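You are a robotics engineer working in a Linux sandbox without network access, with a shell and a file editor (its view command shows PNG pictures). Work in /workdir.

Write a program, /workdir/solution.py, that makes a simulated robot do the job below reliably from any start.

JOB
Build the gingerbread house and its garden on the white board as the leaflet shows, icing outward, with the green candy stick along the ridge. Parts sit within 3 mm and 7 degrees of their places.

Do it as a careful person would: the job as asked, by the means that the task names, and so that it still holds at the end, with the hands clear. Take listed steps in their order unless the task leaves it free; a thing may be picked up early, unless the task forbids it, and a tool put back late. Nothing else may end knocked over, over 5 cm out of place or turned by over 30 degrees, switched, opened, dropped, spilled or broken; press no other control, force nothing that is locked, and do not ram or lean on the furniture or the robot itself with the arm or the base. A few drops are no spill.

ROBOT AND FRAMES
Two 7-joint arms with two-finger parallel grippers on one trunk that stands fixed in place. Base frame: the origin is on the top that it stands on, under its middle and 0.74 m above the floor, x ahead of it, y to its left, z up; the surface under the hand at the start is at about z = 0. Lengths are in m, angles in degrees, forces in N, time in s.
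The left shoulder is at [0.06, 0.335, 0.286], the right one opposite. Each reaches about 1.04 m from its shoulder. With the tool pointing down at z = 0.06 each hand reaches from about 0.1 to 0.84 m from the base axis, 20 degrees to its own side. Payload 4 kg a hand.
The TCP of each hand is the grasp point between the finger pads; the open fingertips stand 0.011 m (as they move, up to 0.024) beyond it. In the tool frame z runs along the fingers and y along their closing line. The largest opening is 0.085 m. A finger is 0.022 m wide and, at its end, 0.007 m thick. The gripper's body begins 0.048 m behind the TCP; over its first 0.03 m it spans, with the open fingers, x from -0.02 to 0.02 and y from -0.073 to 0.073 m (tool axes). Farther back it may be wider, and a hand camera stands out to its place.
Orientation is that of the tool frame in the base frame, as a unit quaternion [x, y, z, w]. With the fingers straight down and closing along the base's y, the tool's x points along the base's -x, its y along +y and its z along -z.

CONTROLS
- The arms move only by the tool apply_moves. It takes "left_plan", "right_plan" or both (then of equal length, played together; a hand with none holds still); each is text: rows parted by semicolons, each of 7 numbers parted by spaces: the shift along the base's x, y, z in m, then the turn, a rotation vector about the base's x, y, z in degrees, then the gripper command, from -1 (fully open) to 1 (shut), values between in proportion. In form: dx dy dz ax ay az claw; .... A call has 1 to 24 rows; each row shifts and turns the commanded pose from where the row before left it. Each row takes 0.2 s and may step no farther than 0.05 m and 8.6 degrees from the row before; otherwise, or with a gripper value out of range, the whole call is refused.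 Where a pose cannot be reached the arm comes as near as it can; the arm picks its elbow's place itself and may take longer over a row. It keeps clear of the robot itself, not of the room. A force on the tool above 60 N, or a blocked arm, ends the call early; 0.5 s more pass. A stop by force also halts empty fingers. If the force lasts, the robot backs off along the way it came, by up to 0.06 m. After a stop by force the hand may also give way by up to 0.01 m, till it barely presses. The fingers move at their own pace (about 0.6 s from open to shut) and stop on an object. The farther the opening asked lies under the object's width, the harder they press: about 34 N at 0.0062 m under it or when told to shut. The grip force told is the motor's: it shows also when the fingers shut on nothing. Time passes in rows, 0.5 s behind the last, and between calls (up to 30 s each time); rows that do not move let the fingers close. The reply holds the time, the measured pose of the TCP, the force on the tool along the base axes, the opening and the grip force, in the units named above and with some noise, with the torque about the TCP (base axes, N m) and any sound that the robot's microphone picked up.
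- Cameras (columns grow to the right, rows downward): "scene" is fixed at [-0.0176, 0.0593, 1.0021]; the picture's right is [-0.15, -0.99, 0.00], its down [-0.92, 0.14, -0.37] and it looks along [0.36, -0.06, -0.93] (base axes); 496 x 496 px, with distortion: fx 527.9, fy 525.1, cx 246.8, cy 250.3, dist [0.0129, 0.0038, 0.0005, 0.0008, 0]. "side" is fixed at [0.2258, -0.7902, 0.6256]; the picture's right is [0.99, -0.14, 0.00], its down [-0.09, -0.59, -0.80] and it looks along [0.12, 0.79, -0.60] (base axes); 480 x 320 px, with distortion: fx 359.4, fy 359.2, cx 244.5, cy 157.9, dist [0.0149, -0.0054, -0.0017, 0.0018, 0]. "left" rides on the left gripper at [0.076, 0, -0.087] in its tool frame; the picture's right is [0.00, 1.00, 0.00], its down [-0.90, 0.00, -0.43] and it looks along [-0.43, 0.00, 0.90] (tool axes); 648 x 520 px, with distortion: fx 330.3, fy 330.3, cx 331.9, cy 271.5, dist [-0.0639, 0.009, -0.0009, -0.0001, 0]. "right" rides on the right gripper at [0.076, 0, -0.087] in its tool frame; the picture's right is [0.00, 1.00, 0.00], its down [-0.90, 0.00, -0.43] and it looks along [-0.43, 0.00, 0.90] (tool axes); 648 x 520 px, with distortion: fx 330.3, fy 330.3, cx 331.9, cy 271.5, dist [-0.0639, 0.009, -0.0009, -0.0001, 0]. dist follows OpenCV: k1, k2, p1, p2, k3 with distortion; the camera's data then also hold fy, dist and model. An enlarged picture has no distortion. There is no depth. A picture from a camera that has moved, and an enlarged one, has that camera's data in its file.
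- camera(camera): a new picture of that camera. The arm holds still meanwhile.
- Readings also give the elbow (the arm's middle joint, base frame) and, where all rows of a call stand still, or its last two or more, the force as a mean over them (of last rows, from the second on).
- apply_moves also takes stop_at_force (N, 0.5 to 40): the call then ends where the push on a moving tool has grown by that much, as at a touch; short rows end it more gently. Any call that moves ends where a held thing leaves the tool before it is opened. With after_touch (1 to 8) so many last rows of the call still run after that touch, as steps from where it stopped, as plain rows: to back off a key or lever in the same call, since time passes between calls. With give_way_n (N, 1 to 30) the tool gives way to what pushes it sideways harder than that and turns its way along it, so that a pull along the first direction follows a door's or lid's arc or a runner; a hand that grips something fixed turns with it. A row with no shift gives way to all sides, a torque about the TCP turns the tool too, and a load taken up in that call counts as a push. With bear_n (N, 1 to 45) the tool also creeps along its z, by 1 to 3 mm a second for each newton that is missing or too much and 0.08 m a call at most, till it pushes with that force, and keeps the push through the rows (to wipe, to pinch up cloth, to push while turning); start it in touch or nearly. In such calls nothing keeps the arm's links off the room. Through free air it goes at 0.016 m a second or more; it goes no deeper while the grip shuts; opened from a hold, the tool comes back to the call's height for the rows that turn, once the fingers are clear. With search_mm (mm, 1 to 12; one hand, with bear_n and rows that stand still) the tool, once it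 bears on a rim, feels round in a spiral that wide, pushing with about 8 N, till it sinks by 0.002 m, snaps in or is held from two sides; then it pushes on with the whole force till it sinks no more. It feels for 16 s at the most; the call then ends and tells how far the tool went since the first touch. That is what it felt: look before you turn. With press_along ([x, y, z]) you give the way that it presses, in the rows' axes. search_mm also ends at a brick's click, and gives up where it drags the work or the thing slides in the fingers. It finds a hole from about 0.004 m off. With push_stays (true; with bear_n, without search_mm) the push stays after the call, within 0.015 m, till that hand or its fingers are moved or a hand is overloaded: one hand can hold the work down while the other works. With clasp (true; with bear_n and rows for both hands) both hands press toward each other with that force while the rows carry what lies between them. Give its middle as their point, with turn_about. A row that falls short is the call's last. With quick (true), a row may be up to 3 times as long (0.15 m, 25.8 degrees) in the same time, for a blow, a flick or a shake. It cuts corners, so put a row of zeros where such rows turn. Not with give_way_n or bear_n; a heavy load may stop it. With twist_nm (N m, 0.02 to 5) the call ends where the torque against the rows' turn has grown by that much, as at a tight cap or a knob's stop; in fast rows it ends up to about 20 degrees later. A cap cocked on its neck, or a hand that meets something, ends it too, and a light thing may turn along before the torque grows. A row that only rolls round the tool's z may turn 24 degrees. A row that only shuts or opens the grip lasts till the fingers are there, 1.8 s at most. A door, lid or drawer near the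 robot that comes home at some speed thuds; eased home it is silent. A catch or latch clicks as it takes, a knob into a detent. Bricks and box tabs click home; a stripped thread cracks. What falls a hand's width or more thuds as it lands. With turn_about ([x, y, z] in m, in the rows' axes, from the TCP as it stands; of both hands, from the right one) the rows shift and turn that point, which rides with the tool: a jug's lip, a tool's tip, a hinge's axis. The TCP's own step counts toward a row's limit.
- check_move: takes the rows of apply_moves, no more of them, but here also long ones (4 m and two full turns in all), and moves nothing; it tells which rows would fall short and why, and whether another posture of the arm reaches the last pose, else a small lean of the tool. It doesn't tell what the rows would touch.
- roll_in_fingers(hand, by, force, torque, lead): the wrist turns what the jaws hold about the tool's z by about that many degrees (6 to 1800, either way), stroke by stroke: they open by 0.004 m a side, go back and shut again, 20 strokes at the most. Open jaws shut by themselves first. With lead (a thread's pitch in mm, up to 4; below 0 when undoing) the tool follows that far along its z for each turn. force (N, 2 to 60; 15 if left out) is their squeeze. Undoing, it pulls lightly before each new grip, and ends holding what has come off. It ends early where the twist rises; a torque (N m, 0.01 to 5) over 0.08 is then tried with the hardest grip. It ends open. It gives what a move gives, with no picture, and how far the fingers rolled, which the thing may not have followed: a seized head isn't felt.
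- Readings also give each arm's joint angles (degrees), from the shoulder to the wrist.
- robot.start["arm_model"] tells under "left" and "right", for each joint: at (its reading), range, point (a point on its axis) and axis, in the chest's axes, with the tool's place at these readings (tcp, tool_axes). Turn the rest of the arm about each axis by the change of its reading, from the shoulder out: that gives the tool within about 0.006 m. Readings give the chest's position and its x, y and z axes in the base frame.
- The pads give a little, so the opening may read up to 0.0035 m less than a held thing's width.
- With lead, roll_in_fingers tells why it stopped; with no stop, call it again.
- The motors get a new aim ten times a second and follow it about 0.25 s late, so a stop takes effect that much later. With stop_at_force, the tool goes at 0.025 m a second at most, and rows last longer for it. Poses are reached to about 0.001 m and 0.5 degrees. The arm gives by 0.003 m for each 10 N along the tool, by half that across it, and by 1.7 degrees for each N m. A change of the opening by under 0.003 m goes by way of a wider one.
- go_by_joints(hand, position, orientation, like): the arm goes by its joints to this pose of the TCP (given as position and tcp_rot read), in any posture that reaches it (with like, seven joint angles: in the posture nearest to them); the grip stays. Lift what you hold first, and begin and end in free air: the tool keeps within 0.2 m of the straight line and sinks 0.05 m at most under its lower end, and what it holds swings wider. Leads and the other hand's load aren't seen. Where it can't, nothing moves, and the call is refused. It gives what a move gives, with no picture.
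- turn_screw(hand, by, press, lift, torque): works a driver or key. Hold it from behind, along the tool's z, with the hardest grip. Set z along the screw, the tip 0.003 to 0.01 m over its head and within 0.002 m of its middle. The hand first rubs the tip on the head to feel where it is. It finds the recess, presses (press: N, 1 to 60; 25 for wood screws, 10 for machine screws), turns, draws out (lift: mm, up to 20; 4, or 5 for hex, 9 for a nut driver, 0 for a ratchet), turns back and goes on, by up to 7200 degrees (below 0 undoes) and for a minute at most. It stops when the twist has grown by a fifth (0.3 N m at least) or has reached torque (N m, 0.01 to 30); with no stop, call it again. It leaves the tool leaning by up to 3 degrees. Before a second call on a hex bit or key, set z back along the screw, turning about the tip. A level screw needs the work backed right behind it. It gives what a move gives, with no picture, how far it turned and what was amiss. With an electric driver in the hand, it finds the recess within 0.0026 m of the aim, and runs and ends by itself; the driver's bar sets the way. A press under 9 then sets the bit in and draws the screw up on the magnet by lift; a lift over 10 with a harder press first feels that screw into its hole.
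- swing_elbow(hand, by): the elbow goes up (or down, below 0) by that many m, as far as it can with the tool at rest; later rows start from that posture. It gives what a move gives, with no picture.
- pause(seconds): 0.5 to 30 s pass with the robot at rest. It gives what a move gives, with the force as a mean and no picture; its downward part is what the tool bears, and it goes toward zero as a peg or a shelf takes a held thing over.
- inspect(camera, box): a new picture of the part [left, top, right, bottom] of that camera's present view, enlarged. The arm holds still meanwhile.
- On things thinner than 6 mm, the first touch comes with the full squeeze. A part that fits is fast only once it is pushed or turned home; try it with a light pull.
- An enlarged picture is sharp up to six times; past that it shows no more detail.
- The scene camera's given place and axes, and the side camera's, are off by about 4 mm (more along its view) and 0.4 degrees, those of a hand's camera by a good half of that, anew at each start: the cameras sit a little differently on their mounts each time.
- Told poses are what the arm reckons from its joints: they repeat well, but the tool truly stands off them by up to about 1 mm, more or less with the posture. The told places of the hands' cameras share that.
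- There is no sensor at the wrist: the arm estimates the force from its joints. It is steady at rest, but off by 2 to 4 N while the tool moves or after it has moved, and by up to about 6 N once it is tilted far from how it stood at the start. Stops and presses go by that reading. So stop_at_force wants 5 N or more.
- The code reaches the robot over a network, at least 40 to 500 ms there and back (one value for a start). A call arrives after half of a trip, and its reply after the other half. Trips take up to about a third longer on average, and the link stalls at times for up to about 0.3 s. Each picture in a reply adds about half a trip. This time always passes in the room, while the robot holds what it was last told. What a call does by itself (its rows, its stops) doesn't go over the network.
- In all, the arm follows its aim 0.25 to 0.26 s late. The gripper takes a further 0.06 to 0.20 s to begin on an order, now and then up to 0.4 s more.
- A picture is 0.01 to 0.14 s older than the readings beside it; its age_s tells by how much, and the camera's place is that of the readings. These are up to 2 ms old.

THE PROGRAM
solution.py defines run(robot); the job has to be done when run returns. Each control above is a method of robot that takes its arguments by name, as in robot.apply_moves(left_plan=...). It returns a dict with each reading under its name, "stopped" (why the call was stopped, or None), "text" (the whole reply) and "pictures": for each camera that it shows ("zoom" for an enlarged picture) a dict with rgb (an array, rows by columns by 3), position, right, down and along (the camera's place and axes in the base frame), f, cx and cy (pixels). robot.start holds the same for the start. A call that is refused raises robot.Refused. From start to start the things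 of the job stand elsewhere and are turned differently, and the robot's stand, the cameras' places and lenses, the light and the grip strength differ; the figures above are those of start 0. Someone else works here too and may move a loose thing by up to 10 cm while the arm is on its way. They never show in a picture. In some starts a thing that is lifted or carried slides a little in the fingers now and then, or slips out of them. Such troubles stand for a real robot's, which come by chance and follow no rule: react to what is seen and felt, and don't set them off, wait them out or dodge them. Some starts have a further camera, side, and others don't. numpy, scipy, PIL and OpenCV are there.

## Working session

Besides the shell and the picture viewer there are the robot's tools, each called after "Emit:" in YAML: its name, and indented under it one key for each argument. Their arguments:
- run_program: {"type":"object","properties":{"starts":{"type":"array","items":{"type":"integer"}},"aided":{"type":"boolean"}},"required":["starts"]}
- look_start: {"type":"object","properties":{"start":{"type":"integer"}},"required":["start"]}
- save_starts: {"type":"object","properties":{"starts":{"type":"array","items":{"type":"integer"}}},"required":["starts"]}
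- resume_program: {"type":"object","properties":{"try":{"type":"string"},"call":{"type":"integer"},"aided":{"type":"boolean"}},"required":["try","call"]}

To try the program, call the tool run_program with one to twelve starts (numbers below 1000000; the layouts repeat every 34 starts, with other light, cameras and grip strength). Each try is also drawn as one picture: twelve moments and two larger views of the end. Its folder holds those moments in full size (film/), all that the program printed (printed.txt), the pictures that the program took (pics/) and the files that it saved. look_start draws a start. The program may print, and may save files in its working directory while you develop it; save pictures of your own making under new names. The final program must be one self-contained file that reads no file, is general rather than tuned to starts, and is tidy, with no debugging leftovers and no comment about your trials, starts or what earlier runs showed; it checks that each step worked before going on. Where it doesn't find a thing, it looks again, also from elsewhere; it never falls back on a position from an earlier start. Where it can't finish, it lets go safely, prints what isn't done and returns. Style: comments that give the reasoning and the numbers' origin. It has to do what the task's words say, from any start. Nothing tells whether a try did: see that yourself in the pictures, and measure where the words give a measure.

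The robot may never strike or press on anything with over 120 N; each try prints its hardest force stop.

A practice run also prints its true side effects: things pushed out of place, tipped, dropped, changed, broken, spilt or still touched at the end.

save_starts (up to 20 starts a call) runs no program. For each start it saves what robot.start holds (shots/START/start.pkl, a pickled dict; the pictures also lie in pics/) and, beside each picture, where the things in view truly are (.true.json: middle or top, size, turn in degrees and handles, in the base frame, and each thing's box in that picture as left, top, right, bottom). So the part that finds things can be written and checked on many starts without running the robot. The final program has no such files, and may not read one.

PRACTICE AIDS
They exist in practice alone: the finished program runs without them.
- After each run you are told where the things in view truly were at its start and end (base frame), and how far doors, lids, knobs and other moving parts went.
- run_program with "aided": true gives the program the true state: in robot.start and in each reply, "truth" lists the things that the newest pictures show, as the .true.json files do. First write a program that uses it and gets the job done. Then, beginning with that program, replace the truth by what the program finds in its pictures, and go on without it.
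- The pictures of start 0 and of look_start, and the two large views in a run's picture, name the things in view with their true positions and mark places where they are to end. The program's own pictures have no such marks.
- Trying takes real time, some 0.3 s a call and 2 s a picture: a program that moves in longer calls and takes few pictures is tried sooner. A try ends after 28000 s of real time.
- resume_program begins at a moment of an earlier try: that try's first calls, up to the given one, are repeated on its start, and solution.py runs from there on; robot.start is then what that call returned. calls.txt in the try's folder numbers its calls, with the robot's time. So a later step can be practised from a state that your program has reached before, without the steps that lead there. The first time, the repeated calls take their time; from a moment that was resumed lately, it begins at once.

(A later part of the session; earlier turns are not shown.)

```bash
cd /workdir; cat src/h_plan.py
```

```text
# ---------------------------------------------------------------- planning

HAND_CAMERA = shift(75.7, 0, -86.7) @ turn(z=90) @ turn(x=-25.5)  # its told place in the tool frame
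HANDS_APART = 12
BACK = 60  # the fingers come in, and leave, straight along their own axis over this distance


class Arm:
    """What is known of one arm: its model, its last readings and what it holds."""

    def __init__(self, name, start):
        chest = pose(np.array(start["chest axes"]).T, 1000 * np.array(start["chest position"]))
        self.name, self.chain, self.load = name, Chain(start["arm_model"][name], chest), None
        self.mount_error, self.bias, self.pictures = np.eye(4), np.zeros(3), 0
        self.claw, self.held_width, self.held_grip = -1.0, 0.0, 0.0
        self.read(start)
        x, y, z = self.chain.shoulder
        self.column = [span((x, y, 0), (x, y, z), 50), span((x, y, z), (x, y, z), 68)]
        # Parked, the hand hangs on the far side of its shoulder, above everything on the table.
        out = flat(x, y, 100 * np.sign(y)) @ shift(280, 0, 450)
        postures, _ = self.chain.postures(np.array([out @ turn(z=a) @ DOWN for a in range(0, 360, 10)]), (0,))
        self.parked = postures[np.abs(postures[:, [0, 2, 4, 6]]).sum(1).argmin()]

    def read(self, reply):
        def value(key):
            return np.array(reply[f"{self.name}_{key}"], float)
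        self.T = pose(Rotation.from_quat(value("tcp_rot")).as_matrix(), 1000 * value("position") + self.bias)
        self.q, self.width, self.force = value("joint angles"), 1000 * float(value("gripper_width")), value("ft_force")
        self.grip = float(value("grasp_force"))

    def follow(self, camera):
        """The told TCP and the told camera can disagree by 2 mm. All is measured by the camera, so that counts."""
        tool, self.pictures = camera @ inv(HAND_CAMERA), self.pictures + 1
        self.bias += (tool - self.T)[:3, 3] / min(self.pictures, 4)
        self.T = tool

    def body(self, q, width, load=None):
        """The solids of the gripper, its load and the two long links, and their poses in each posture."""
        T, points, axes = self.chain.forward(q)
        hand = gripper_boxes(width) + (load.boxes(load.local) if load else [])
        links = [span((0, -20, -self.chain.upper + 170), (0, 20, 0), 60), span((0, -12, 0), (0, 12, self.chain.fore), 55)]
        solids = Solids(hand + links)
        elbows = np.tile(np.eye(4), (len(T), 2, 1, 1))
        along = unit(np.diff(points[:, [1, 3, 5]], axis=1))
        hinge = np.broadcast_to(axes[:, 3:4], along.shape)
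        elbows[..., :3, :] = np.stack([np.cross(hinge, along), hinge, along, np.broadcast_to(points[:, 3:4], along.shape)], 3)
        return solids, np.concatenate([T[:, None] @ solids.T[:-2], elbows @ solids.T[-2:]], 1)

    def boxes(self, q, margin=20):
        """The arm as the other one has to see it; the robot itself keeps some 20 mm between the two."""
        solids, frames = self.body(q, self.width, self.load)
        return list(zip(frames[0], solids.half, solids.radius + margin))

    def spheres(self):
        """Balls along the arm, to tell where it hides the table from a camera."""
        points = self.chain.forward(self.q)[1][0]
        joints = [points[1] * (1, 1, 0), points[1], points[3], points[5], apply(self.T, vec(0, 0, -40))]
        return [(centre, 62) for a, b in zip(joints, joints[1:]) for centre in np.linspace(a, b, 14)]

    def gaps(self, q, fixed, width, load=None):
        solids, frames = self.body(q, width, load)
        return solids.gaps(frames, fixed)

    def easiest(self, tools, count):
        """Up to count postures for each of the tool poses, with the number of the pose that each reaches."""
        q, index = self.chain.postures(tools)
        order = np.lexsort((self.strain(q), index))
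        order = order[np.arange(len(order)) - np.searchsorted(index[order], index[order]) < count]
        q, fine = self.chain.refine(q[order], tools[index[order]])
        fine &= self.chain.slack(q) > 5
        return q[fine], index[order][fine]

    def strain(self, q):
        """A cost for postures near a joint's limit, with the wrist straight or behind the post, or the elbow low."""
        _, points, _ = self.chain.forward(q)
        hinge = unit(np.cross(points[:, 3] - points[:, 1], points[:, 5] - points[:, 1]))
        twisted = (np.abs(q[:, [0, 2, 4]]).max(1) - 110).clip(0) / 30 + (60 - points[:, 5, 0]).clip(0) / 100
        return ((20 - self.chain.slack(q)).clip(0) ** 2 / 100 + (25 - np.abs(q[:, 5])).clip(0) / 12
                + hinge[:, 2] ** 2 + twisted)


def travel(a, b):
    """A cost for going from posture a to posture b."""
    return (np.abs(a - b) * (1, 1, 1, 1, 1, 1, 0.5)).max(-1) / 250


class Stop:
    """One arm at one pose T of a part, with its postures before and after. There it takes the part,
    offers it to the other arm, or leaves it at a seat: in the pose place on the seat's base, by this release."""

    def __init__(self, task, arm, grasp, T, cost, before, after, seat=None):
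        self.task, self.arm, self.grasp, self.T, self.seat = task, arm, grasp, T, seat
        self.place = self.release = None
        self.cost, self.before, self.after = cost, before, after


def joined(picks, plans):
    """Puts each pick before the best of the plans that begin with the same arm and grasp.

    A plan is a cost and a list of stops. The result is sorted, the cheapest first.
    """
    groups, found = {}, []
    for cost, stops in plans:
        groups.setdefault((stops[0].arm, stops[0].grasp), []).append((cost, stops[0].before, stops))
    groups = {key: [np.array(column) for column in list(zip(*group))[:2]] + [group] for key, group in groups.items()}
    for pick in picks:
        if (pick.arm, pick.grasp) in groups:
            costs, befores, group = groups[pick.arm, pick.grasp]
            costs = costs + travel(pick.after, befores) + pick.cost + pick.grasp.cost + travel(pick.arm.q, pick.before)
            found.append((costs.min(), [pick] + group[costs.argmin()][2]))
    return sorted(found, key=lambda plan: plan[0])


class Room:
    """The two arms, the things on the table and the parts of the kit."""

    def __init__(self, start):
        self.arms = [Arm(name, start) for name in HANDS]
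        self.things, self.parts = {}, []
        # What the hands' cameras see of the robot behind the things.
        self.backdrop = Shape().tube([(-15, 0), (-110, 680)], 25, "room").block((-70, -27, 0), (73, 27, 105), "room")
        for arm in self.arms:
            self.backdrop.tube([(0, 0), (0, 330)], 48, "room", shift(*arm.chain.shoulder[:2]))
        self.backdrop.finish()
        # Until the things on the table are found, they could be anywhere; the leaflet is the highest.
        self.unknown = [span((-200, -900, 0), (1100, 900, 270))]
        self.setbacks = []  # tool poses at which an arm has failed; they are liked less from then on

    def other(self, arm):
        return self.arms[arm is self.arms[0]]

    def on(self, base):
        return [part for part in self.parts if part.base is base]

    def known(self):
        return list(self.things.values()) + [part for part in self.parts if not part.lost]

    def furniture(self, *without):
        things = [t for t in self.known() if t not in without and t.base not in self.arms]
        robot = POST + self.arms[0].column + self.arms[1].column
        return [TABLE] + robot + self.unknown + [box for thing in things for box in thing.boxes()]

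    def frame(self, seat):
        return self.things[seat.base].T if seat.base else np.eye(4)

    def way_out(self, seat):
        """The straight step that frees a part from this seat, or from wherever it lies."""
        return -(seat.depth + HOVER) * self.frame(seat)[:3, :3] @ seat.way if seat else vec(0, 0, HOVER + 5)

    def stops(self, task, part, poses, choices, seat):
        """All ways to take a part from these poses, or to leave it there, with one of these grasps."""
        fixed, found = Solids(self.furniture(part)), []
        outs = [shift(*d) for d in np.linspace(0, self.way_out(seat), 4)]
        backs = [shift(z=-d) for d in (0, 6, 15, 30, BACK)]
        pairs = list(itertools.product(choices, poses))
        tools = np.array([T @ grasp.T for grasp, T in pairs])
        gaps = np.empty(len(pairs))
        for width in {grasp.width for grasp in choices}:
            these = np.flatnonzero([grasp.width == width for grasp, _ in pairs])
            opening = pairs[these[0]][0].opening(task == "take")
            # The open fingers end where the shut ones will, and come back as they shut.
            sweeps = ((width, outs @ tools[these, None]), (opening, tools[these, None] @ backs))
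            each = [(Solids(gripper_boxes(w)), T.reshape(-1, 1, 4, 4)) for w, T in sweeps]
            gaps[these] = np.hstack([s.gaps(T @ s.T, fixed, 7.0).reshape(len(these), -1) for s, T in each]).min(1)
        free = np.flatnonzero(gaps > 0.5)
        for arm in self.arms if len(free) else ():
            q, index = arm.easiest(tools[free], 3)
            index = free[index]
            (out, fine_out), (back, fine_back) = (arm.chain.refine(q, T, 5) for T in
                                                  (outs[-1] @ tools[index], tools[index] @ backs[-1]))
            ends = (back, q, out)
            costs = np.max([arm.strain(e) for e in ends], 0) + (4 - gaps[index]).clip(0) ** 2 / 12 + (7 - gaps[index]) / 8
            fine = fine_out & fine_back & (np.min([arm.chain.slack(e) for e in ends], 0) > 5) & (costs < 5)
            # The gripper was tried above; here it is the links' turn, and the other arm's.
            others = Solids(self.other(arm).boxes(self.other(arm).parked))
            for e in ends:
                if fine.any():
                    solids, frames = arm.body(e[fine], 20)
                    links = Solids(list(zip(solids.T, solids.half, solids.radius))[-2:])
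                    fine[fine] = np.minimum(links.gaps(frames[:, -2:], fixed), solids.gaps(frames, others)) > 0
            for T in (T for who, T in self.setbacks if who is arm):
                costs += 2 * (np.abs((tools[index] - T)[:, :3] * (100, 100, 100, 1)).max((1, 2)) < 15)
            before, after = (back, out) if task == "take" else (out, back)
            found += [Stop(task, arm, *pairs[index[k]], costs[k], before[k], after[k], seat) for k in np.flatnonzero(fine)]
        return found

    def picks(self, part, T, choices, seat):
        poses = [T]
        if part.kind in ROUND:
            poses = spun(T, 12) if abs(T[2, 2]) > 0.7 else [level(T) @ turn(z=roll) for roll in (0, 20, -20)]
        return self.stops("take", part, poses, choices, seat)

    def placings(self, part, seat, poses, choices):
        """Plans that consist of leaving the held part at the seat."""
        found = []
        for k, release in enumerate(seat.releases):
            over = self.frame(seat) @ release
            for stop in self.stops("leave", part, [over @ T for T in poses], choices, seat):
                stop.release, stop.place = release, inv(over) @ stop.T
                found.append((stop.cost + 1.5 * k, [stop]))
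        return found

    def free_spots(self, part):
        """A spot of the table before each arm that is well clear of everything."""
        spots = np.array([shift(x, y, 0) for x, y, _ in grid(range(150, 520, 40), range(-520, 521, 40), [0])])
        room = Solids([span((0, 0, 0), (0, 0, 100))]).gaps(spots @ shift(z=50), Solids(self.furniture(part)[1:]), 150.0)
        return [spots[np.argmax(room - np.linalg.norm(spots[:, :2, 3] - (300, y), axis=1) / 4)] for y in (200, -200)]

    def spare_seats(self, part):
        """Where a part can wait to be taken anew: in a free opening or, if it is candy, on the table."""
        seats = openings_for(part.kind)
        for spot in self.free_spots(part) if part.kind in LYING else ():
            poses = [T @ lying for T in spun(spot, 8) for lying in LYING[part.kind]]
            seats.append(Seat("the table", part.kind, poses, 0, releases=[shift(z=2)], base=None))
        own = Solids(part.boxes(np.eye(4)))
        for seat in seats:
            others = Solids(self.furniture(part, self.things.get(seat.base))[1:])
            seat.poses = [T for T in seat.poses if own.gaps(self.frame(seat) @ T @ own.T, others)[0] > 8]
        return [seat for seat in seats if seat.poses]

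    def openings_near(self, part, centre):
        """The seats, with their poses, in which the part would stand near this point."""
        seats = [seat for seats in STEPS for seat in seats if seat.kind == part.kind] + openings_for(part.kind)
        return [(seat, T) for seat in seats for T in seat.poses[:1 if part.kind in ROUND and seat.depth > 10 else None]
                if np.linalg.norm(apply(self.frame(seat) @ T, part.shape.middle) - centre) < 40]

    def regrasps(self, part, plans, choices):
        """Plans that leave the held part at a spare seat, from where one of the given plans takes it on."""
        found, needed = [], list({stops[0].grasp: None for _, stops in plans})
        for seat in self.spare_seats(part) if plans else ():
            for T in seat.poses[:1] if part.kind in ROUND and seat.base else seat.poses:
                for rest, stops in joined(self.picks(part, self.frame(seat) @ T, needed, seat), plans)[:1]:
                    poses = seat.poses if part.kind in ROUND and seat.base else [T]
                    rest += 3 if seat.base == "board" else 1
                    found += [(cost + rest, first + stops) for cost, first in self.placings(part, seat, poses, choices)]
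        return found

    def handovers(self, part, giver, grasp, plans):
        """Plans in which the other hand takes the part out of this one, in free air before the robot."""
        taker, found = self.other(giver), []
        plans = [plan for plan in plans if plan[1][0].arm is taker]
        best = {}
        for cost, stops in plans:
            best[stops[0].grasp] = min(best.get(stops[0].grasp, np.inf), cost + stops[0].grasp.cost)
        giving = Solids([(grasp.T @ T, half, radius) for T, half, radius in gripper_boxes(grasp.opening(False))])
        fixed = Solids(self.furniture(part))
        for second in sorted(best, key=best.get):
            taking = Solids(gripper_boxes(second.opening(True)))
            ways = np.array([second.T @ shift(z=-d) for d in (0, 20, BACK)])
            if taking.gaps(ways[:, None] @ taking.T, giving).min() < HANDS_APART:
                continue
            # Each wrist is on its own arm's side; the pair can still turn about the line between the two.
            across = unit(second.T[:3, 2] - grasp.T[:3, 2]) * np.sign(giver.chain.shoulder[1])
            ahead = unit(np.cross(across, vec(0.3, 0.5, 0.8)))
            pair = inv(pose(np.c_[ahead, across, np.cross(ahead, across)], part.shape.middle))
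            poses = np.array([flat(x, 0, yaw, 320) @ turn(y=pitch) @ pair
                              for x, yaw, pitch in grid((300, 400), (0, 30, -30), range(0, 360, 30))])
            (gives, i), (takes, j) = giver.easiest(poses @ grasp.T, 1), taker.easiest(poses @ second.T, 1)
            both, i, j = np.intersect1d(i, j, return_indices=True)
            gives, takes, poses = gives[i], takes[j], poses[both]
            backs, fine = taker.chain.refine(takes, poses @ ways[-1], 5)
            costs = giver.strain(gives) + np.maximum(taker.strain(takes), taker.strain(backs)) + 1
            for k in np.argsort(costs)[:6]:
                solids, frames = giver.body(gives[k], grasp.width)
                obstacles = Solids(self.furniture(part) + list(zip(frames[0], solids.half, solids.radius)))
                if (fine[k] and solids.gaps(frames, fixed)[0] > 25
                        and taker.gaps(np.array([takes[k], backs[k]]), obstacles, second.width).min() > HANDS_APART):
                    offer = Stop("offer", giver, grasp, poses[k], 0, gives[k], gives[k])
                    take = Stop("take", taker, second, poses[k], costs[k], backs[k], takes[k])
                    found += [(cost, [offer] + stops) for cost, stops in joined([take], plans)]
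                    break
            if len(found) == 3:
                break
        return found

    def plans(self, part, seat):
        """Ever longer plans that bring the part to the seat, as lists with the cheapest first."""
        choices = GRASPS[part.kind]
        if part.base in self.arms:
            arm, held = part.base, Grasp(inv(part.local), part.base.held_width, 0)
            starts, first = [Stop("hold", arm, held, part.T, 0, arm.q, arm.q)], [held]
        else:
            starts = self.picks(part, part.T, choices, part.seat)
            first = list({stop.grasp: None for stop in starts})
        if not starts:
            return
        yield joined(starts, self.placings(part, seat, seat.poses, first))
        ends = self.placings(part, seat, seat.poses, choices)
        yield joined(starts, self.regrasps(part, ends, first))
        ends += self.regrasps(part, ends, choices)
        best = {(s.arm, s.grasp): None for s in sorted(starts, key=lambda s: s.cost + s.grasp.cost)}
        handovers = filter(None, (self.handovers(part, arm, grasp, ends) for arm, grasp in best))
        yield joined(starts, sum(itertools.islice(handovers, 6), []))
        yield joined(starts, self.regrasps(part, ends, first))

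    def passable(self, part, stops):
        """Whether there are free ways from each stop to the next."""
        postures, offer = {arm: arm.q for arm in self.arms}, None
        for stop in stops:
            arm, other = stop.arm, self.other(stop.arm)
            boxes = self.furniture(part) + other.boxes(offer.after if offer else other.parked)
            try:
                if stop.task == "take":
                    self.route(arm, postures[arm], stop.before, stop.grasp.opening(True), None, boxes + part.boxes(stop.T))
                elif stop.task != "hold":
                    self.route(arm, postures[arm], stop.before, stop.grasp.width, Thing(part.kind, inv(stop.grasp.T)), boxes)
            except Failed:
                return False
            postures, offer = {arm: stop.after, other: other.parked}, stop if stop.task == "offer" else None
        return True

    def choose(self, parts, seat):
        """The best plan for filling the seat with one of these parts: its cost, the part and the stops.

        A longer plan is only looked for while the shorter ones are awkward.
        """
        options, searches = [], [(part, self.plans(part, seat)) for part in parts]
        for limit in (4, 7, 10, np.inf):
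            options += [(cost, part, stops) for part, search in searches for cost, stops in next(search, [])[:5]]
            options.sort(key=lambda option: option[0])
            while options and options[0][0] < limit:
                if self.passable(*options[0][1:]):
                    return options[0]
                options.pop(0)
        raise NoWay("no arm can take it to its place")

    def order(self, seats):
        """The seats of one step, each with the parts to choose from.

        Of two like parts, the first one can be in the way of the second, so all four ways are tried.
        """
        pairs = [(seat, [part for part in self.parts if part.kind == seat.kind]) for seat in seats]
        if len(pairs[0][1]) != 2 or any(part.done or part.lost for part in pairs[0][1]) or len(seats) < 2:
            return pairs
        options = []
        for two_seats, parts in itertools.product(*(itertools.permutations(two) for two in (seats[:2], pairs[0][1]))):
            before = parts[0].local, parts[0].base
            try:
                cost = self.choose(parts[:1], two_seats[0])[0]
                parts[0].local, parts[0].base = two_seats[0].poses[0], self.things["board"]
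                options.append((cost + self.choose(parts[1:], two_seats[1])[0], two_seats, parts))
            except Failed:
                pass
            parts[0].local, parts[0].base = before
        if options:
            _, two_seats, parts = min(options, key=lambda option: option[0])
            pairs[:2] = (two_seats[0], parts[:1]), (two_seats[1], parts)
        return pairs

    def route(self, arm, start, goal, width, load, boxes):
        """Postures to pass, in straight lines of the joints, on a way from start to goal between the boxes."""
        fixed, ends = Solids(boxes), np.array([start, goal])
        tools = arm.chain.forward(ends)[0]
        end_gaps = arm.gaps(ends, fixed, width, load)

        def free(a, b):
            q = np.linspace(a, b, int(np.abs(a - b).max() / 1.5) + 3)
            # 20 mm of room on the way; less close to an end that has less itself.
            distances = np.linalg.norm(arm.chain.forward(q)[0][:, None, :3, 3] - tools[:, :3, 3], axis=2)
            needed = np.minimum((end_gaps - 1 + 0.1 * distances).min(1), 20)
            return (arm.gaps(q, fixed, width, load) >= needed).all()

        lifts = [shift(z=z) @ shift(*(-back * T[:3, 2])) @ T for T in tools
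                 for z, back in ((50, 0), (110, 0), (180, 0), (0, 60), (80, 60))]
        q, good = arm.chain.refine(np.repeat(ends, 5, 0), np.array(lifts), 8)
        nodes, random = np.vstack([ends, q[good & (arm.chain.slack(q) > 3)]]), np.random.default_rng(0)
        blocked, passed = set(), set()
        for spread in (0, 20, 40, 60, 90):
            if spread:
                more = ends[0] + random.random((60, 1)) * (ends[1] - ends[0]) + random.normal(0, spread, (60, 7)) * 0.6
                more = more[(arm.chain.slack(more) > 5) & (arm.chain.forward(more)[0][:, 2, 3] < 550)]
                nodes = np.vstack([nodes, more[arm.gaps(more, fixed, width, load) > 20]]) if len(more) else nodes
            lengths = np.abs(nodes[:, None] - nodes).max(2) + np.linalg.norm(nodes[:, None] - nodes, axis=2) + 10
            for edge in blocked:
                lengths[edge] = lengths[edge[::-1]] = 0
            for _ in range(150):
                before = dijkstra(lengths, indices=1, return_predecessors=True)[1]
                if before[0] < 0:
                    break
                path = [0]
                while path[-1] != 1:
                    path.append(before[path[-1]])
                for edge in zip(path, path[1:]):
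                    if edge not in passed and not free(*nodes[list(edge)]):
                        blocked.add(edge)
                        lengths[edge] = lengths[edge[::-1]] = 0
                        break
                    passed.add(edge)
                else:
                    return nodes[path]
        raise NoWay(f"no free way for the {arm.name} arm")

    def viewpoints(self, arm, points, distance, tilts, liking=None, without=()):
        """Postures from which the hand's camera sees the points past its fingers, with their costs, the best first.

        liking rates the directions of sight from 0 to 1.
        """
        target, other = points.mean(0), self.other(arm)
        back = shift(*-(HAND_CAMERA[:3, 3] + distance * unit(vec(-0.25, 0, 1))))
        tools = np.array([flat(*target[:2], yaw, target[2]) @ turn(y=tilt) @ DOWN @ back
                          for yaw in range(0, 360, 20) for tilt in tilts])
        eyes, posture = (tools @ HAND_CAMERA)[:, :3, 3], other.q if other.load else other.parked
        # The lines of sight end a little short, so that a thing doesn't hide its own points.
        starts, ends = np.repeat(eyes, len(points), 0), np.tile(points, (len(eyes), 1))
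        solids = Solids(self.furniture(*without) + other.boxes(posture, 0))
        hidden = solids.crossed(starts, ends + (300 if self.unknown else 12) * unit(starts - ends))
        merits = (1 - hidden.reshape(len(eyes), -1).mean(1)) * (liking(unit(target - eyes)) if liking else 1)
        q, index = arm.easiest(tools, 2)
        if not len(q):
            return []
        fine = arm.gaps(q, Solids(self.furniture() + other.boxes(posture)), 60, arm.load) > 25
        costs = arm.strain(q) + travel(arm.q, q) + 6 * (1 - merits[index])
        return [(costs[k], q[k]) for k in np.argsort(costs) if fine[k]]

    def showings(self, arm, camera):
        """Postures in which a fixed camera sees the arm's load and the back of one finger, the best first."""
        eye, tools, other = camera.T[:3, 3], [], self.other(arm)
        for point in grid((250, 350, 450), range(-200, 301, 100), (330, 420)):
            x, y, z = unit(eye - point)
            yaw, rise = np.degrees((np.arctan2(y, x), np.arcsin(z)))
            tools += [flat(*point[:2], yaw + swing - 90, point[2]) @ turn(x=rise - 28) @ turn(y=lean) @ DOWN @ turn(z=flip)
                      for swing, lean, flip in grid((0, 25, -25), (0, 25, -25), (0, 180))]
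        points = np.vstack([apply(arm.load.local, arm.load.shape.corners[::9]), (0, 0, finger_tip(arm.width))])
        tools = np.array([T for T in tools if camera.inside(camera.project(apply(T, points)), 20).all()])
        q, index = arm.easiest(tools, 1)
        fine = arm.gaps(q, Solids(self.furniture() + other.boxes(other.parked)), arm.width, arm.load) > 25
        q, index = q[fine], index[fine]
        solids, frames = arm.body(q, arm.width)
        costs, things = arm.strain(q) + travel(arm.q, q), Solids(self.furniture()[1:])
        for k, T in enumerate(tools[index]):
            # Nothing should hide the load, and the plain table should be behind it.
            body, shown = Solids([box for box in zip(frames[k], solids.half, solids.radius) if box[2] > 1]), apply(T, points)
            costs[k] += 8 * body.crossed(np.tile(eye, (len(points), 1)), shown).mean()
            costs[k] += 3 * things.crossed(shown, camera.on_level(camera.project(shown), 0)).mean()
        return q[np.argsort(costs)]


def level(T):
    """The same lying round part, rolled about its axis so that its x points upward."""
    y = unit(np.cross(T[:3, 2], (0, 0, 1)))
    return pose(np.c_[np.cross(y, T[:3, 2]), y, T[:3, 2]], T[:3, 3])
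```

```bash
cd /workdir; cat src/i_hands.py; cat src/e_room.py
```

```text
# ---------------------------------------------------------------- moving and looking

FINE = (2.5, 1.2, 0.7, 0.5)  # the rounds of a fit that starts within some 3 mm
COARSE = (8, 3, 1.5, 0.8, 0.5)  # and of one that starts within 15 mm


class Hands:
    """The robot's controls, with the room's model kept up to date."""

    def __init__(self, robot):
        self.robot, self.room = robot, Room(robot.start)
        self.scene, self.scene_error = None, np.eye(4)

    def call(self, control, **arguments):
        reply = getattr(self.robot, control)(**arguments)
        for arm in self.room.arms:
            if arm.name + "_position" in reply:
                arm.read(reply)
        return reply

    def watch(self, arm, alarmed):
        """Makes sure after a move that the arm still has its load. A light grip can read as none, so the camera decides."""
        part, before = arm.load, arm.load.local
        if arm.grip > 15 and part.kind not in LYING and 2 < arm.width < 2 * PLATE:
            part.squash(1, (arm.width - 0.25) / (2 * PLATE))
            arm.held_width = arm.width
        gone = arm.width < arm.held_width - 2.5
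        if not gone and arm.grip < min(1.2, arm.held_grip / 2) + 0.8 * alarmed:
            gone = self.refit([self.look(arm)], gripped(part, 3, 3), 0) < 0.6
            part.local, arm.held_grip = before, 0.0
        if gone:
            part.lose()
            arm.load = None
            raise Failed("it slipped out of the fingers")

    @staticmethod
    def plan(arm, poses):
        rows = [np.r_[step(a, b) * (0.001, 0.001, 0.001, 1, 1, 1), arm.claw] for a, b in zip(poses, poses[1:])]
        return {arm.name + "_plan": ";".join(" ".join(f"{value:.5f}" for value in row) for row in rows)}

    def play(self, arm, poses, **options):
        """Goes through the poses, a row each; tells why it stopped, if it did."""
        while len(poses) > 1:
            stopped = self.call("apply_moves", **self.plan(arm, poses[:25]), **options)["stopped"]
            alarmed = "left the tool" in (stopped or "")
            if arm.load:
                self.watch(arm, alarmed)
            if stopped and not alarmed:
                return stopped
            nearest = 1 + np.argmin([sum(apart(arm.T, T)) for T in poses[1:25]])
            poses = [arm.T] + poses[nearest:] if alarmed else poses[24:]
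        return None

    def slide(self, arm, *targets, pace=20.0, **options):
        """Goes in straight lines, pace mm a row. Steps count from the measured pose, so errors don't add up."""
        poses = [arm.T]
        for target in targets:
            start, (distance, angle) = poses[-1], apart(poses[-1], target)
            count = int(max(distance / pace, angle / 5)) + 1
            poses += [moved(start, step(start, target) * (k + 1) / count) for k in range(count)]
        return self.play(arm, poses, **options)

    def fingers(self, arm, opening):
        arm.claw = 1 - 2 * opening / 85
        self.play(arm, [arm.T, arm.T])

    def grip(self, arm, part, grasp):
        """Closes on the part, and tells whether it is there.

        The fingers press harder the further they are sent under its width: 1.6 mm give about 2 N, and 6 mm about
        15 N. Gingerbread gets the least that holds it. Now and then the fingers meet it with the full squeeze all the
        same, and dent it down to the opening that was asked; so they go no deeper, and no more often, than needed.
        Sent under 6 mm they always come that way, so a plate is asked for no less than 6.2 mm.
        """
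        opening, axis = arm.width, np.abs(grasp.T[:3, 1]).argmax()
        width = grasp.width * part.scale[axis]
        gentle = part.kind not in LYING and width > 6.4
        asked = max(min(grasp.width - 1.6, width - 1), 6.2) if gentle else max(width - 6, 0)
        for attempt in range(6 if asked == 6.2 else 4):
            if attempt:
                asked = max(min(asked - 0.3, arm.width - 1), 6.2)
                self.fingers(arm, opening)
            self.fingers(arm, asked)
            print(" grip", round(width, 1), round(asked, 1), round(arm.width, 1), arm.grip)
            if asked == 6.2 and arm.grip > 15:
                self.fingers(arm, 0)  # the plate is flattened now, and would fall out of that opening
            elif arm.width > width + 1 or gentle and arm.grip > 7.5:
                self.call("pause", seconds=2)  # now and then the fingers are late, or overshoot and come back
                print(" paused", round(arm.width, 1), arm.grip)
            if arm.grip > (2.2 if asked == 6.2 else 1.1) or not gentle:
                break
        if not (max(width - 5, 2) < arm.width < width + 2 and arm.grip > 1.1):
            return False
        if gentle and asked > 6.2:
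            part.squash(axis, arm.width / grasp.width)
        return True

    def back_off(self, arm):
        """Draws the open fingers straight back, slowly while they are beside the part."""
        self.slide(arm, arm.T @ shift(z=-10), arm.T @ shift(z=-BACK), pace=12)

    def reaches(self, arm, poses):
        """Asks the robot whether it can follow these poses from where it is."""
        chosen = [poses[k] for k in np.unique(np.linspace(0, len(poses) - 1, 25).round().astype(int))]
        try:
            return not self.call("check_move", **self.plan(arm, chosen)).get(f"{arm.name} hand would fall short")
        except self.robot.Refused:
            return False

    def by_joints(self, arm, goal):
        """In pieces of at most 50 degrees, so that the tool stays near the way that was found free."""
        for q in np.linspace(arm.q, goal, int(np.abs(goal - arm.q).max() / 50) + 2)[1:]:
            T = arm.chain.forward(q)[0][0]
            try:
                reply = self.call("go_by_joints", hand=arm.name, position=(T[:3, 3] / 1000).tolist(),
                                  orientation=Rotation.from_matrix(T[:3, :3]).as_quat().tolist(), like=q.tolist())
            except self.robot.Refused as refusal:
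                raise NoWay(f"the {arm.name} arm refused its way: {refusal}")
            if arm.load:
                self.watch(arm, bool(reply["stopped"]))
            if reply["stopped"]:
                raise Failed(f"the {arm.name} arm was stopped: {reply['stopped']}")

    def travel(self, arm, goal, opening=None):
        """Takes the arm to a posture on a free way. The other one is parked first, unless it holds something."""
        other = self.room.other(arm)
        if goal is not arm.parked and not other.load:
            self.park(other)
        if opening and opening < arm.width - 2:
            self.fingers(arm, opening)
        way = self.room.route(arm, arm.q, goal, arm.width, arm.load, self.room.furniture() + other.boxes(other.q))

        # Rows are much faster than go_by_joints. Each leg starts and ends slowly, so no corner is cut.
        postures = [arm.q]
        for a, b in zip(way, way[1:]):
            tools = arm.chain.forward(np.linspace(a, b, 21))[0]
            distance, angle = 20 * np.max([apart(*pair) for pair in zip(tools, tools[1:])], 0)
            count = int(1.3 * max(distance / 48, angle / 8.2)) + 2
            part = np.arange(1, count + 1) / count
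            postures += list(a + (part - 0.28 * np.sin(2 * np.pi * part) / (2 * np.pi))[:, None] * (b - a))
        poses = list(arm.chain.forward(np.array(postures))[0])
        if self.reaches(arm, poses):
            stopped = self.play(arm, poses)
            if stopped:
                raise Failed(f"the {arm.name} arm was stopped: {stopped}")
        else:
            for q in way[1:]:
                self.by_joints(arm, q)
        if not near(arm.T, poses[-1], 8, 3):
            raise Failed(f"the {arm.name} arm fell short")
        if opening and opening > arm.width + 1:
            self.fingers(arm, opening)

    def park(self, arm):
        if not near(arm.T, arm.chain.forward(arm.parked)[0][0], 20, 10):
            self.travel(arm, arm.parked)

    def look(self, source, box=None):
        """A picture from an arm's camera or from a named one; enlarged, if a box is given."""
        name = source if isinstance(source, str) else source.name
        reply = self.call("camera", camera=name) if box is None else self.call("inspect", camera=name, box=box)
        view = View(reply["pictures"][name if box is None else "zoom"], source)
        if view.arm:
            source.follow(view.T)
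            view.T, view.tool, view.width = view.T @ source.mount_error, source.T, source.width
        elif name == "scene":
            view.T = self.scene_error @ view.T
            self.scene = self.scene if box else view
        return view

    def closer(self, view, centre, radius):
        """An enlarged picture of a ball of this radius, by the camera that took the plain view."""
        seen = apply(inv(view.T), centre)
        half = np.minimum(view.f * radius / seen[2] * view.size / view.size[1], view.size / 2)
        middle = np.clip(view.pixels(seen), half, view.size - half)
        return self.look(view.source, [int(value) for value in np.r_[middle - half, middle + half]])

    def visit(self, arms, points, distance, tilts=(0, 15, 30), **wishes):
        """A picture of the points from the camera of one of these arms."""
        options = [(cost, arm, q) for arm in arms
                   for cost, q in self.room.viewpoints(arm, points, distance, tilts, **wishes)[:3]]
        for _, arm, q in sorted(options, key=lambda option: option[0]):
            try:
                self.travel(arm, q)
                return self.look(arm)
            except NoWay as trouble:
                print(trouble)
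        raise NoWay("no arm finds a place to look from")

    def fit(self, views, loose, widths, shaky=(), sigma=(), bare=False):
        """Fits things to the views and leaves them where they fit best.

        loose lists a thing, a frame on its base, and how far it may shift along and turn about that
        frame's axes (sigmas). The shaky views share an error of their pose, of about sigma; that is fitted
        too, by the finger pads in them. What stands on a thing counts with it, unless that is fitted bare.
        """
        things, known = [thing for thing, _, _ in loose], self.room.known()
        tracked = things + [t for t in known if t.base in things and t not in things and not bare]
        rest = [t for t in known if t not in tracked]
        before = [thing.local for thing in things]
        grippers = [[(shape(v.width), v.tool) for shape in (finger_pads, finger_bodies)] if v.arm else [] for v in views]
        for view, bodies in zip(views, grippers):
            bodies += [(gripper_shape(arm.width), arm.T) for arm in self.room.arms if arm.load and arm is not view.arm]

        def scene(x, k):
            for i, (thing, frame, _) in enumerate(loose):
                thing.local = frame @ small(x[6 * i:6 * i + 6]) @ inv(frame) @ before[i]
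            seen = inv(views[k].T @ small(x[-6:]) if views[k] in shaky else views[k].T)
            bodies = [(t.shape, t.T) for t in tracked] + grippers[k] + [(t.shape, t.T) for t in rest]
            return [(shape, seen @ T) for shape, T in bodies] + [(self.room.backdrop, seen)]

        sigmas = np.maximum(np.concatenate([s for _, _, s in loose] + [sigma]), 1e-3)
        fit = Fit(views, scene, len(tracked) + bool(shaky), sigmas, widths)
        scene(fit.x, 0)
        fit.of = {thing: fit.support(k) for k, thing in enumerate(tracked)}
        for view in shaky:
            view.T = view.T @ small(fit.x[-6:])
        return fit

    def refit(self, views, loose, least, widths=FINE, **options):
        """Fits one thing and tells how well the pictures support it. Under least, it is left as it was."""
        thing, before = loose[0], loose[0].local
        share, length = self.fit(views, [loose], widths, **options).of[thing]
        support = share * min(length / 25, 1)  # a few stray millimetres of edge prove nothing
        print("  refit", thing.kind, round(share, 2), round(length), step(before, thing.local).round(1))
        if support < least:
            thing.local = before
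        return support
# ---------------------------------------------------------------- the room, and keeping clear of it

class Solids:
    """Boxes, each given as pose, half sizes and a radius by which it is grown on all sides."""

    def __init__(self, boxes):
        self.T, self.half, self.radius = (np.array(column, float) for column in zip(*boxes))

    def gaps(self, frames, fixed, cap=30.0):
        """The least distance to the fixed solids, for each set of poses that these solids may take."""
        frames = frames.reshape(-1, 4, 4)
        own = np.arange(len(frames)) % len(self.T)
        bounds = (np.linalg.norm(self.half, axis=1) + self.radius)[own] + cap
        # Only pairs count in which the ball around one box comes near the other box.
        centres = inv(fixed.T)[:, :3].astype(np.float32) @ frames[:, :, 3].T.astype(np.float32)
        outside = np.maximum(np.abs(centres) - fixed.half[..., None].astype(np.float32), 0)
        j, i = np.nonzero(np.sqrt((outside * outside).sum(1)) < fixed.radius[:, None] + bounds)
        R, t = fixed.T[j, :3, :3].transpose(0, 2, 1) @ frames[i, :3, :3], centres[j, :, i]
        a, b = fixed.half[j], self.half[own[i]]

        # Two boxes are at least as far apart as their shadows on any axis. The best axis is a face's
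        # normal, the cross of two edges, or the line between the nearest corners.
        near = t
        for _ in range(3):
            inner = np.clip(((np.clip(near, -a, a) - t)[:, None] @ R)[:, 0], -b, b)
            near = t + (R @ inner[..., None])[..., 0]
        mine, theirs = R.transpose(0, 2, 1), np.broadcast_to(np.eye(3), R.shape)
        crosses = np.cross(theirs[:, :, None], mine[:, None]).reshape(-1, 9, 3)
        axes = unit(np.concatenate([theirs, mine, crosses, (near - np.clip(near, -a, a))[:, None]], 1) + 1e-9)
        between = np.abs(axes @ t[..., None]) - np.abs(axes) @ a[..., None] - np.abs(axes @ R) @ b[..., None]
        least = np.full(len(frames) // len(self.T), cap)
        np.minimum.at(least, i // len(self.T), between.max((1, 2)) - fixed.radius[j] - self.radius[own[i]])
        return least

    def crossed(self, starts, ends):
        """Whether each of these straight lines passes through one of the solids."""
        a, b = (np.einsum("nji,nmj->nmi", self.T[:, :3, :3], p - self.T[:, None, :3, 3]) for p in (starts, ends))
        half = (self.half + self.radius[:, None])[:, None]
        parts = (np.stack([-half, half]) - a) / (b - a + 1e-9)
        return (parts.min(0).max(2).clip(0) < parts.max(0).min(2).clip(None, 1)).any(0)


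def span(low, high, radius=0.0, T=np.eye(4)):
    return T @ shift(*np.add(low, high) / 2), np.subtract(high, low) / 2, radius


def gripper_boxes(width):
    """The gripper in its tool frame, as measured in pictures; the margins grow towards the wrist."""
    inner, tip = width / 2, finger_tip(width)
    boxes = [span((-20, -38, -80), (20, 38, -47), 2),        # palm
             span((-20, -25, -125), (20, 25, -100), 22),     # body
             span((-60, -20, -122), (-30, 20, -78), 4),      # plug
             span((57, -22, -120), (99, 22, -75), 5),        # camera
             span((-20, -25, -165), (60, 25, -140), 25),     # wrist flange
             span((0, 0, -310), (0, 0, -170), 56)]           # wrist
    for side in (np.eye(4), turn(z=180)):
        boxes += [span((-11, inner, tip - 37.5), (11, inner + 7, tip - 3), 0, side),
                  span((-8.5, inner, tip - 3), (8.5, inner + 7, tip), 0, side),
                  span((-7.5, inner + 6.5, tip - 45), (7.5, inner + 13, tip - 6.5), 0.3, side),
                  span((-7.5, inner + 6.5, tip - 56), (7.5, inner + 31, tip - 39), 1, side),
                  span((-7.5, 30, -90), (7.5, 66, np.interp(width, (0, 85), (-55, -78))), 2, side)]
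        for frame, length, half in finger_links(width):
            boxes.append(span((-half, -6, -6), (half, 6, length + 6), 1, side @ frame))
    return boxes


def gripper_shape(width):
    """A gripper as the other hand's camera sees it; it only hides things."""
    shape = Shape()
    for T, half, radius in gripper_boxes(width):
        shape.block(-half - radius, half + radius, "dark", T)
    return shape.finish()


class Thing:
    """A shape whose pose is given on its base: a rack, the board, a hand, or none for the table."""

    def __init__(self, kind, local, base=None, seat=None):
        self.kind, self.shape, self.local, self.base = kind, SHAPES[kind], local, base
        self.seat, self.done, self.lost = seat, False, False
        self.slid = False  # it has moved in the fingers, and has to be measured anew
        self.false_alarms = 0  # how often in a row that measurement found it unmoved
        self.misses = 0  # how often it has missed its seat
        self.scale = np.ones(3)

    @property
    def T(self):
        return self.local if self.base is None else self.base.T @ self.local

    def put(self, T, base=None):
        self.local, self.base = T if base is None else inv(base.T) @ T, base

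    def squash(self, axis, factor):
        """Gingerbread gives in a grip, and stays narrower after a hard one."""
        if factor < self.scale[axis] - 0.01:
            self.scale[axis] = factor
            self.shape = SHAPES[self.kind].scaled(self.scale)

    def lose(self):
        """Its pose now only tells where it was last."""
        self.put(self.T)
        self.seat, self.done, self.lost, self.slid = None, False, True, False

    def boxes(self, T=None):
        # Only the scene camera measures the leaflet, so it gets a wide margin.
        T = self.T if T is None else T
        return [(T @ frame, half, 12 * (self.kind == "leaflet")) for frame, half in self.shape.boxes]


TABLE = span((-2000, -2000, -100), (2000, 2000, 0))
# The camera post between the arms: its foot, its bracket, and its pole that leans back by 8 degrees.
POST = [span((-20, -20, 0), (20, 20, 15), 40), span((-70, -27, 0), (73, 27, 105), 3),
        span((0, 0, 110), (0, 0, 750), 28, shift(-15) @ turn(y=-8))]
```

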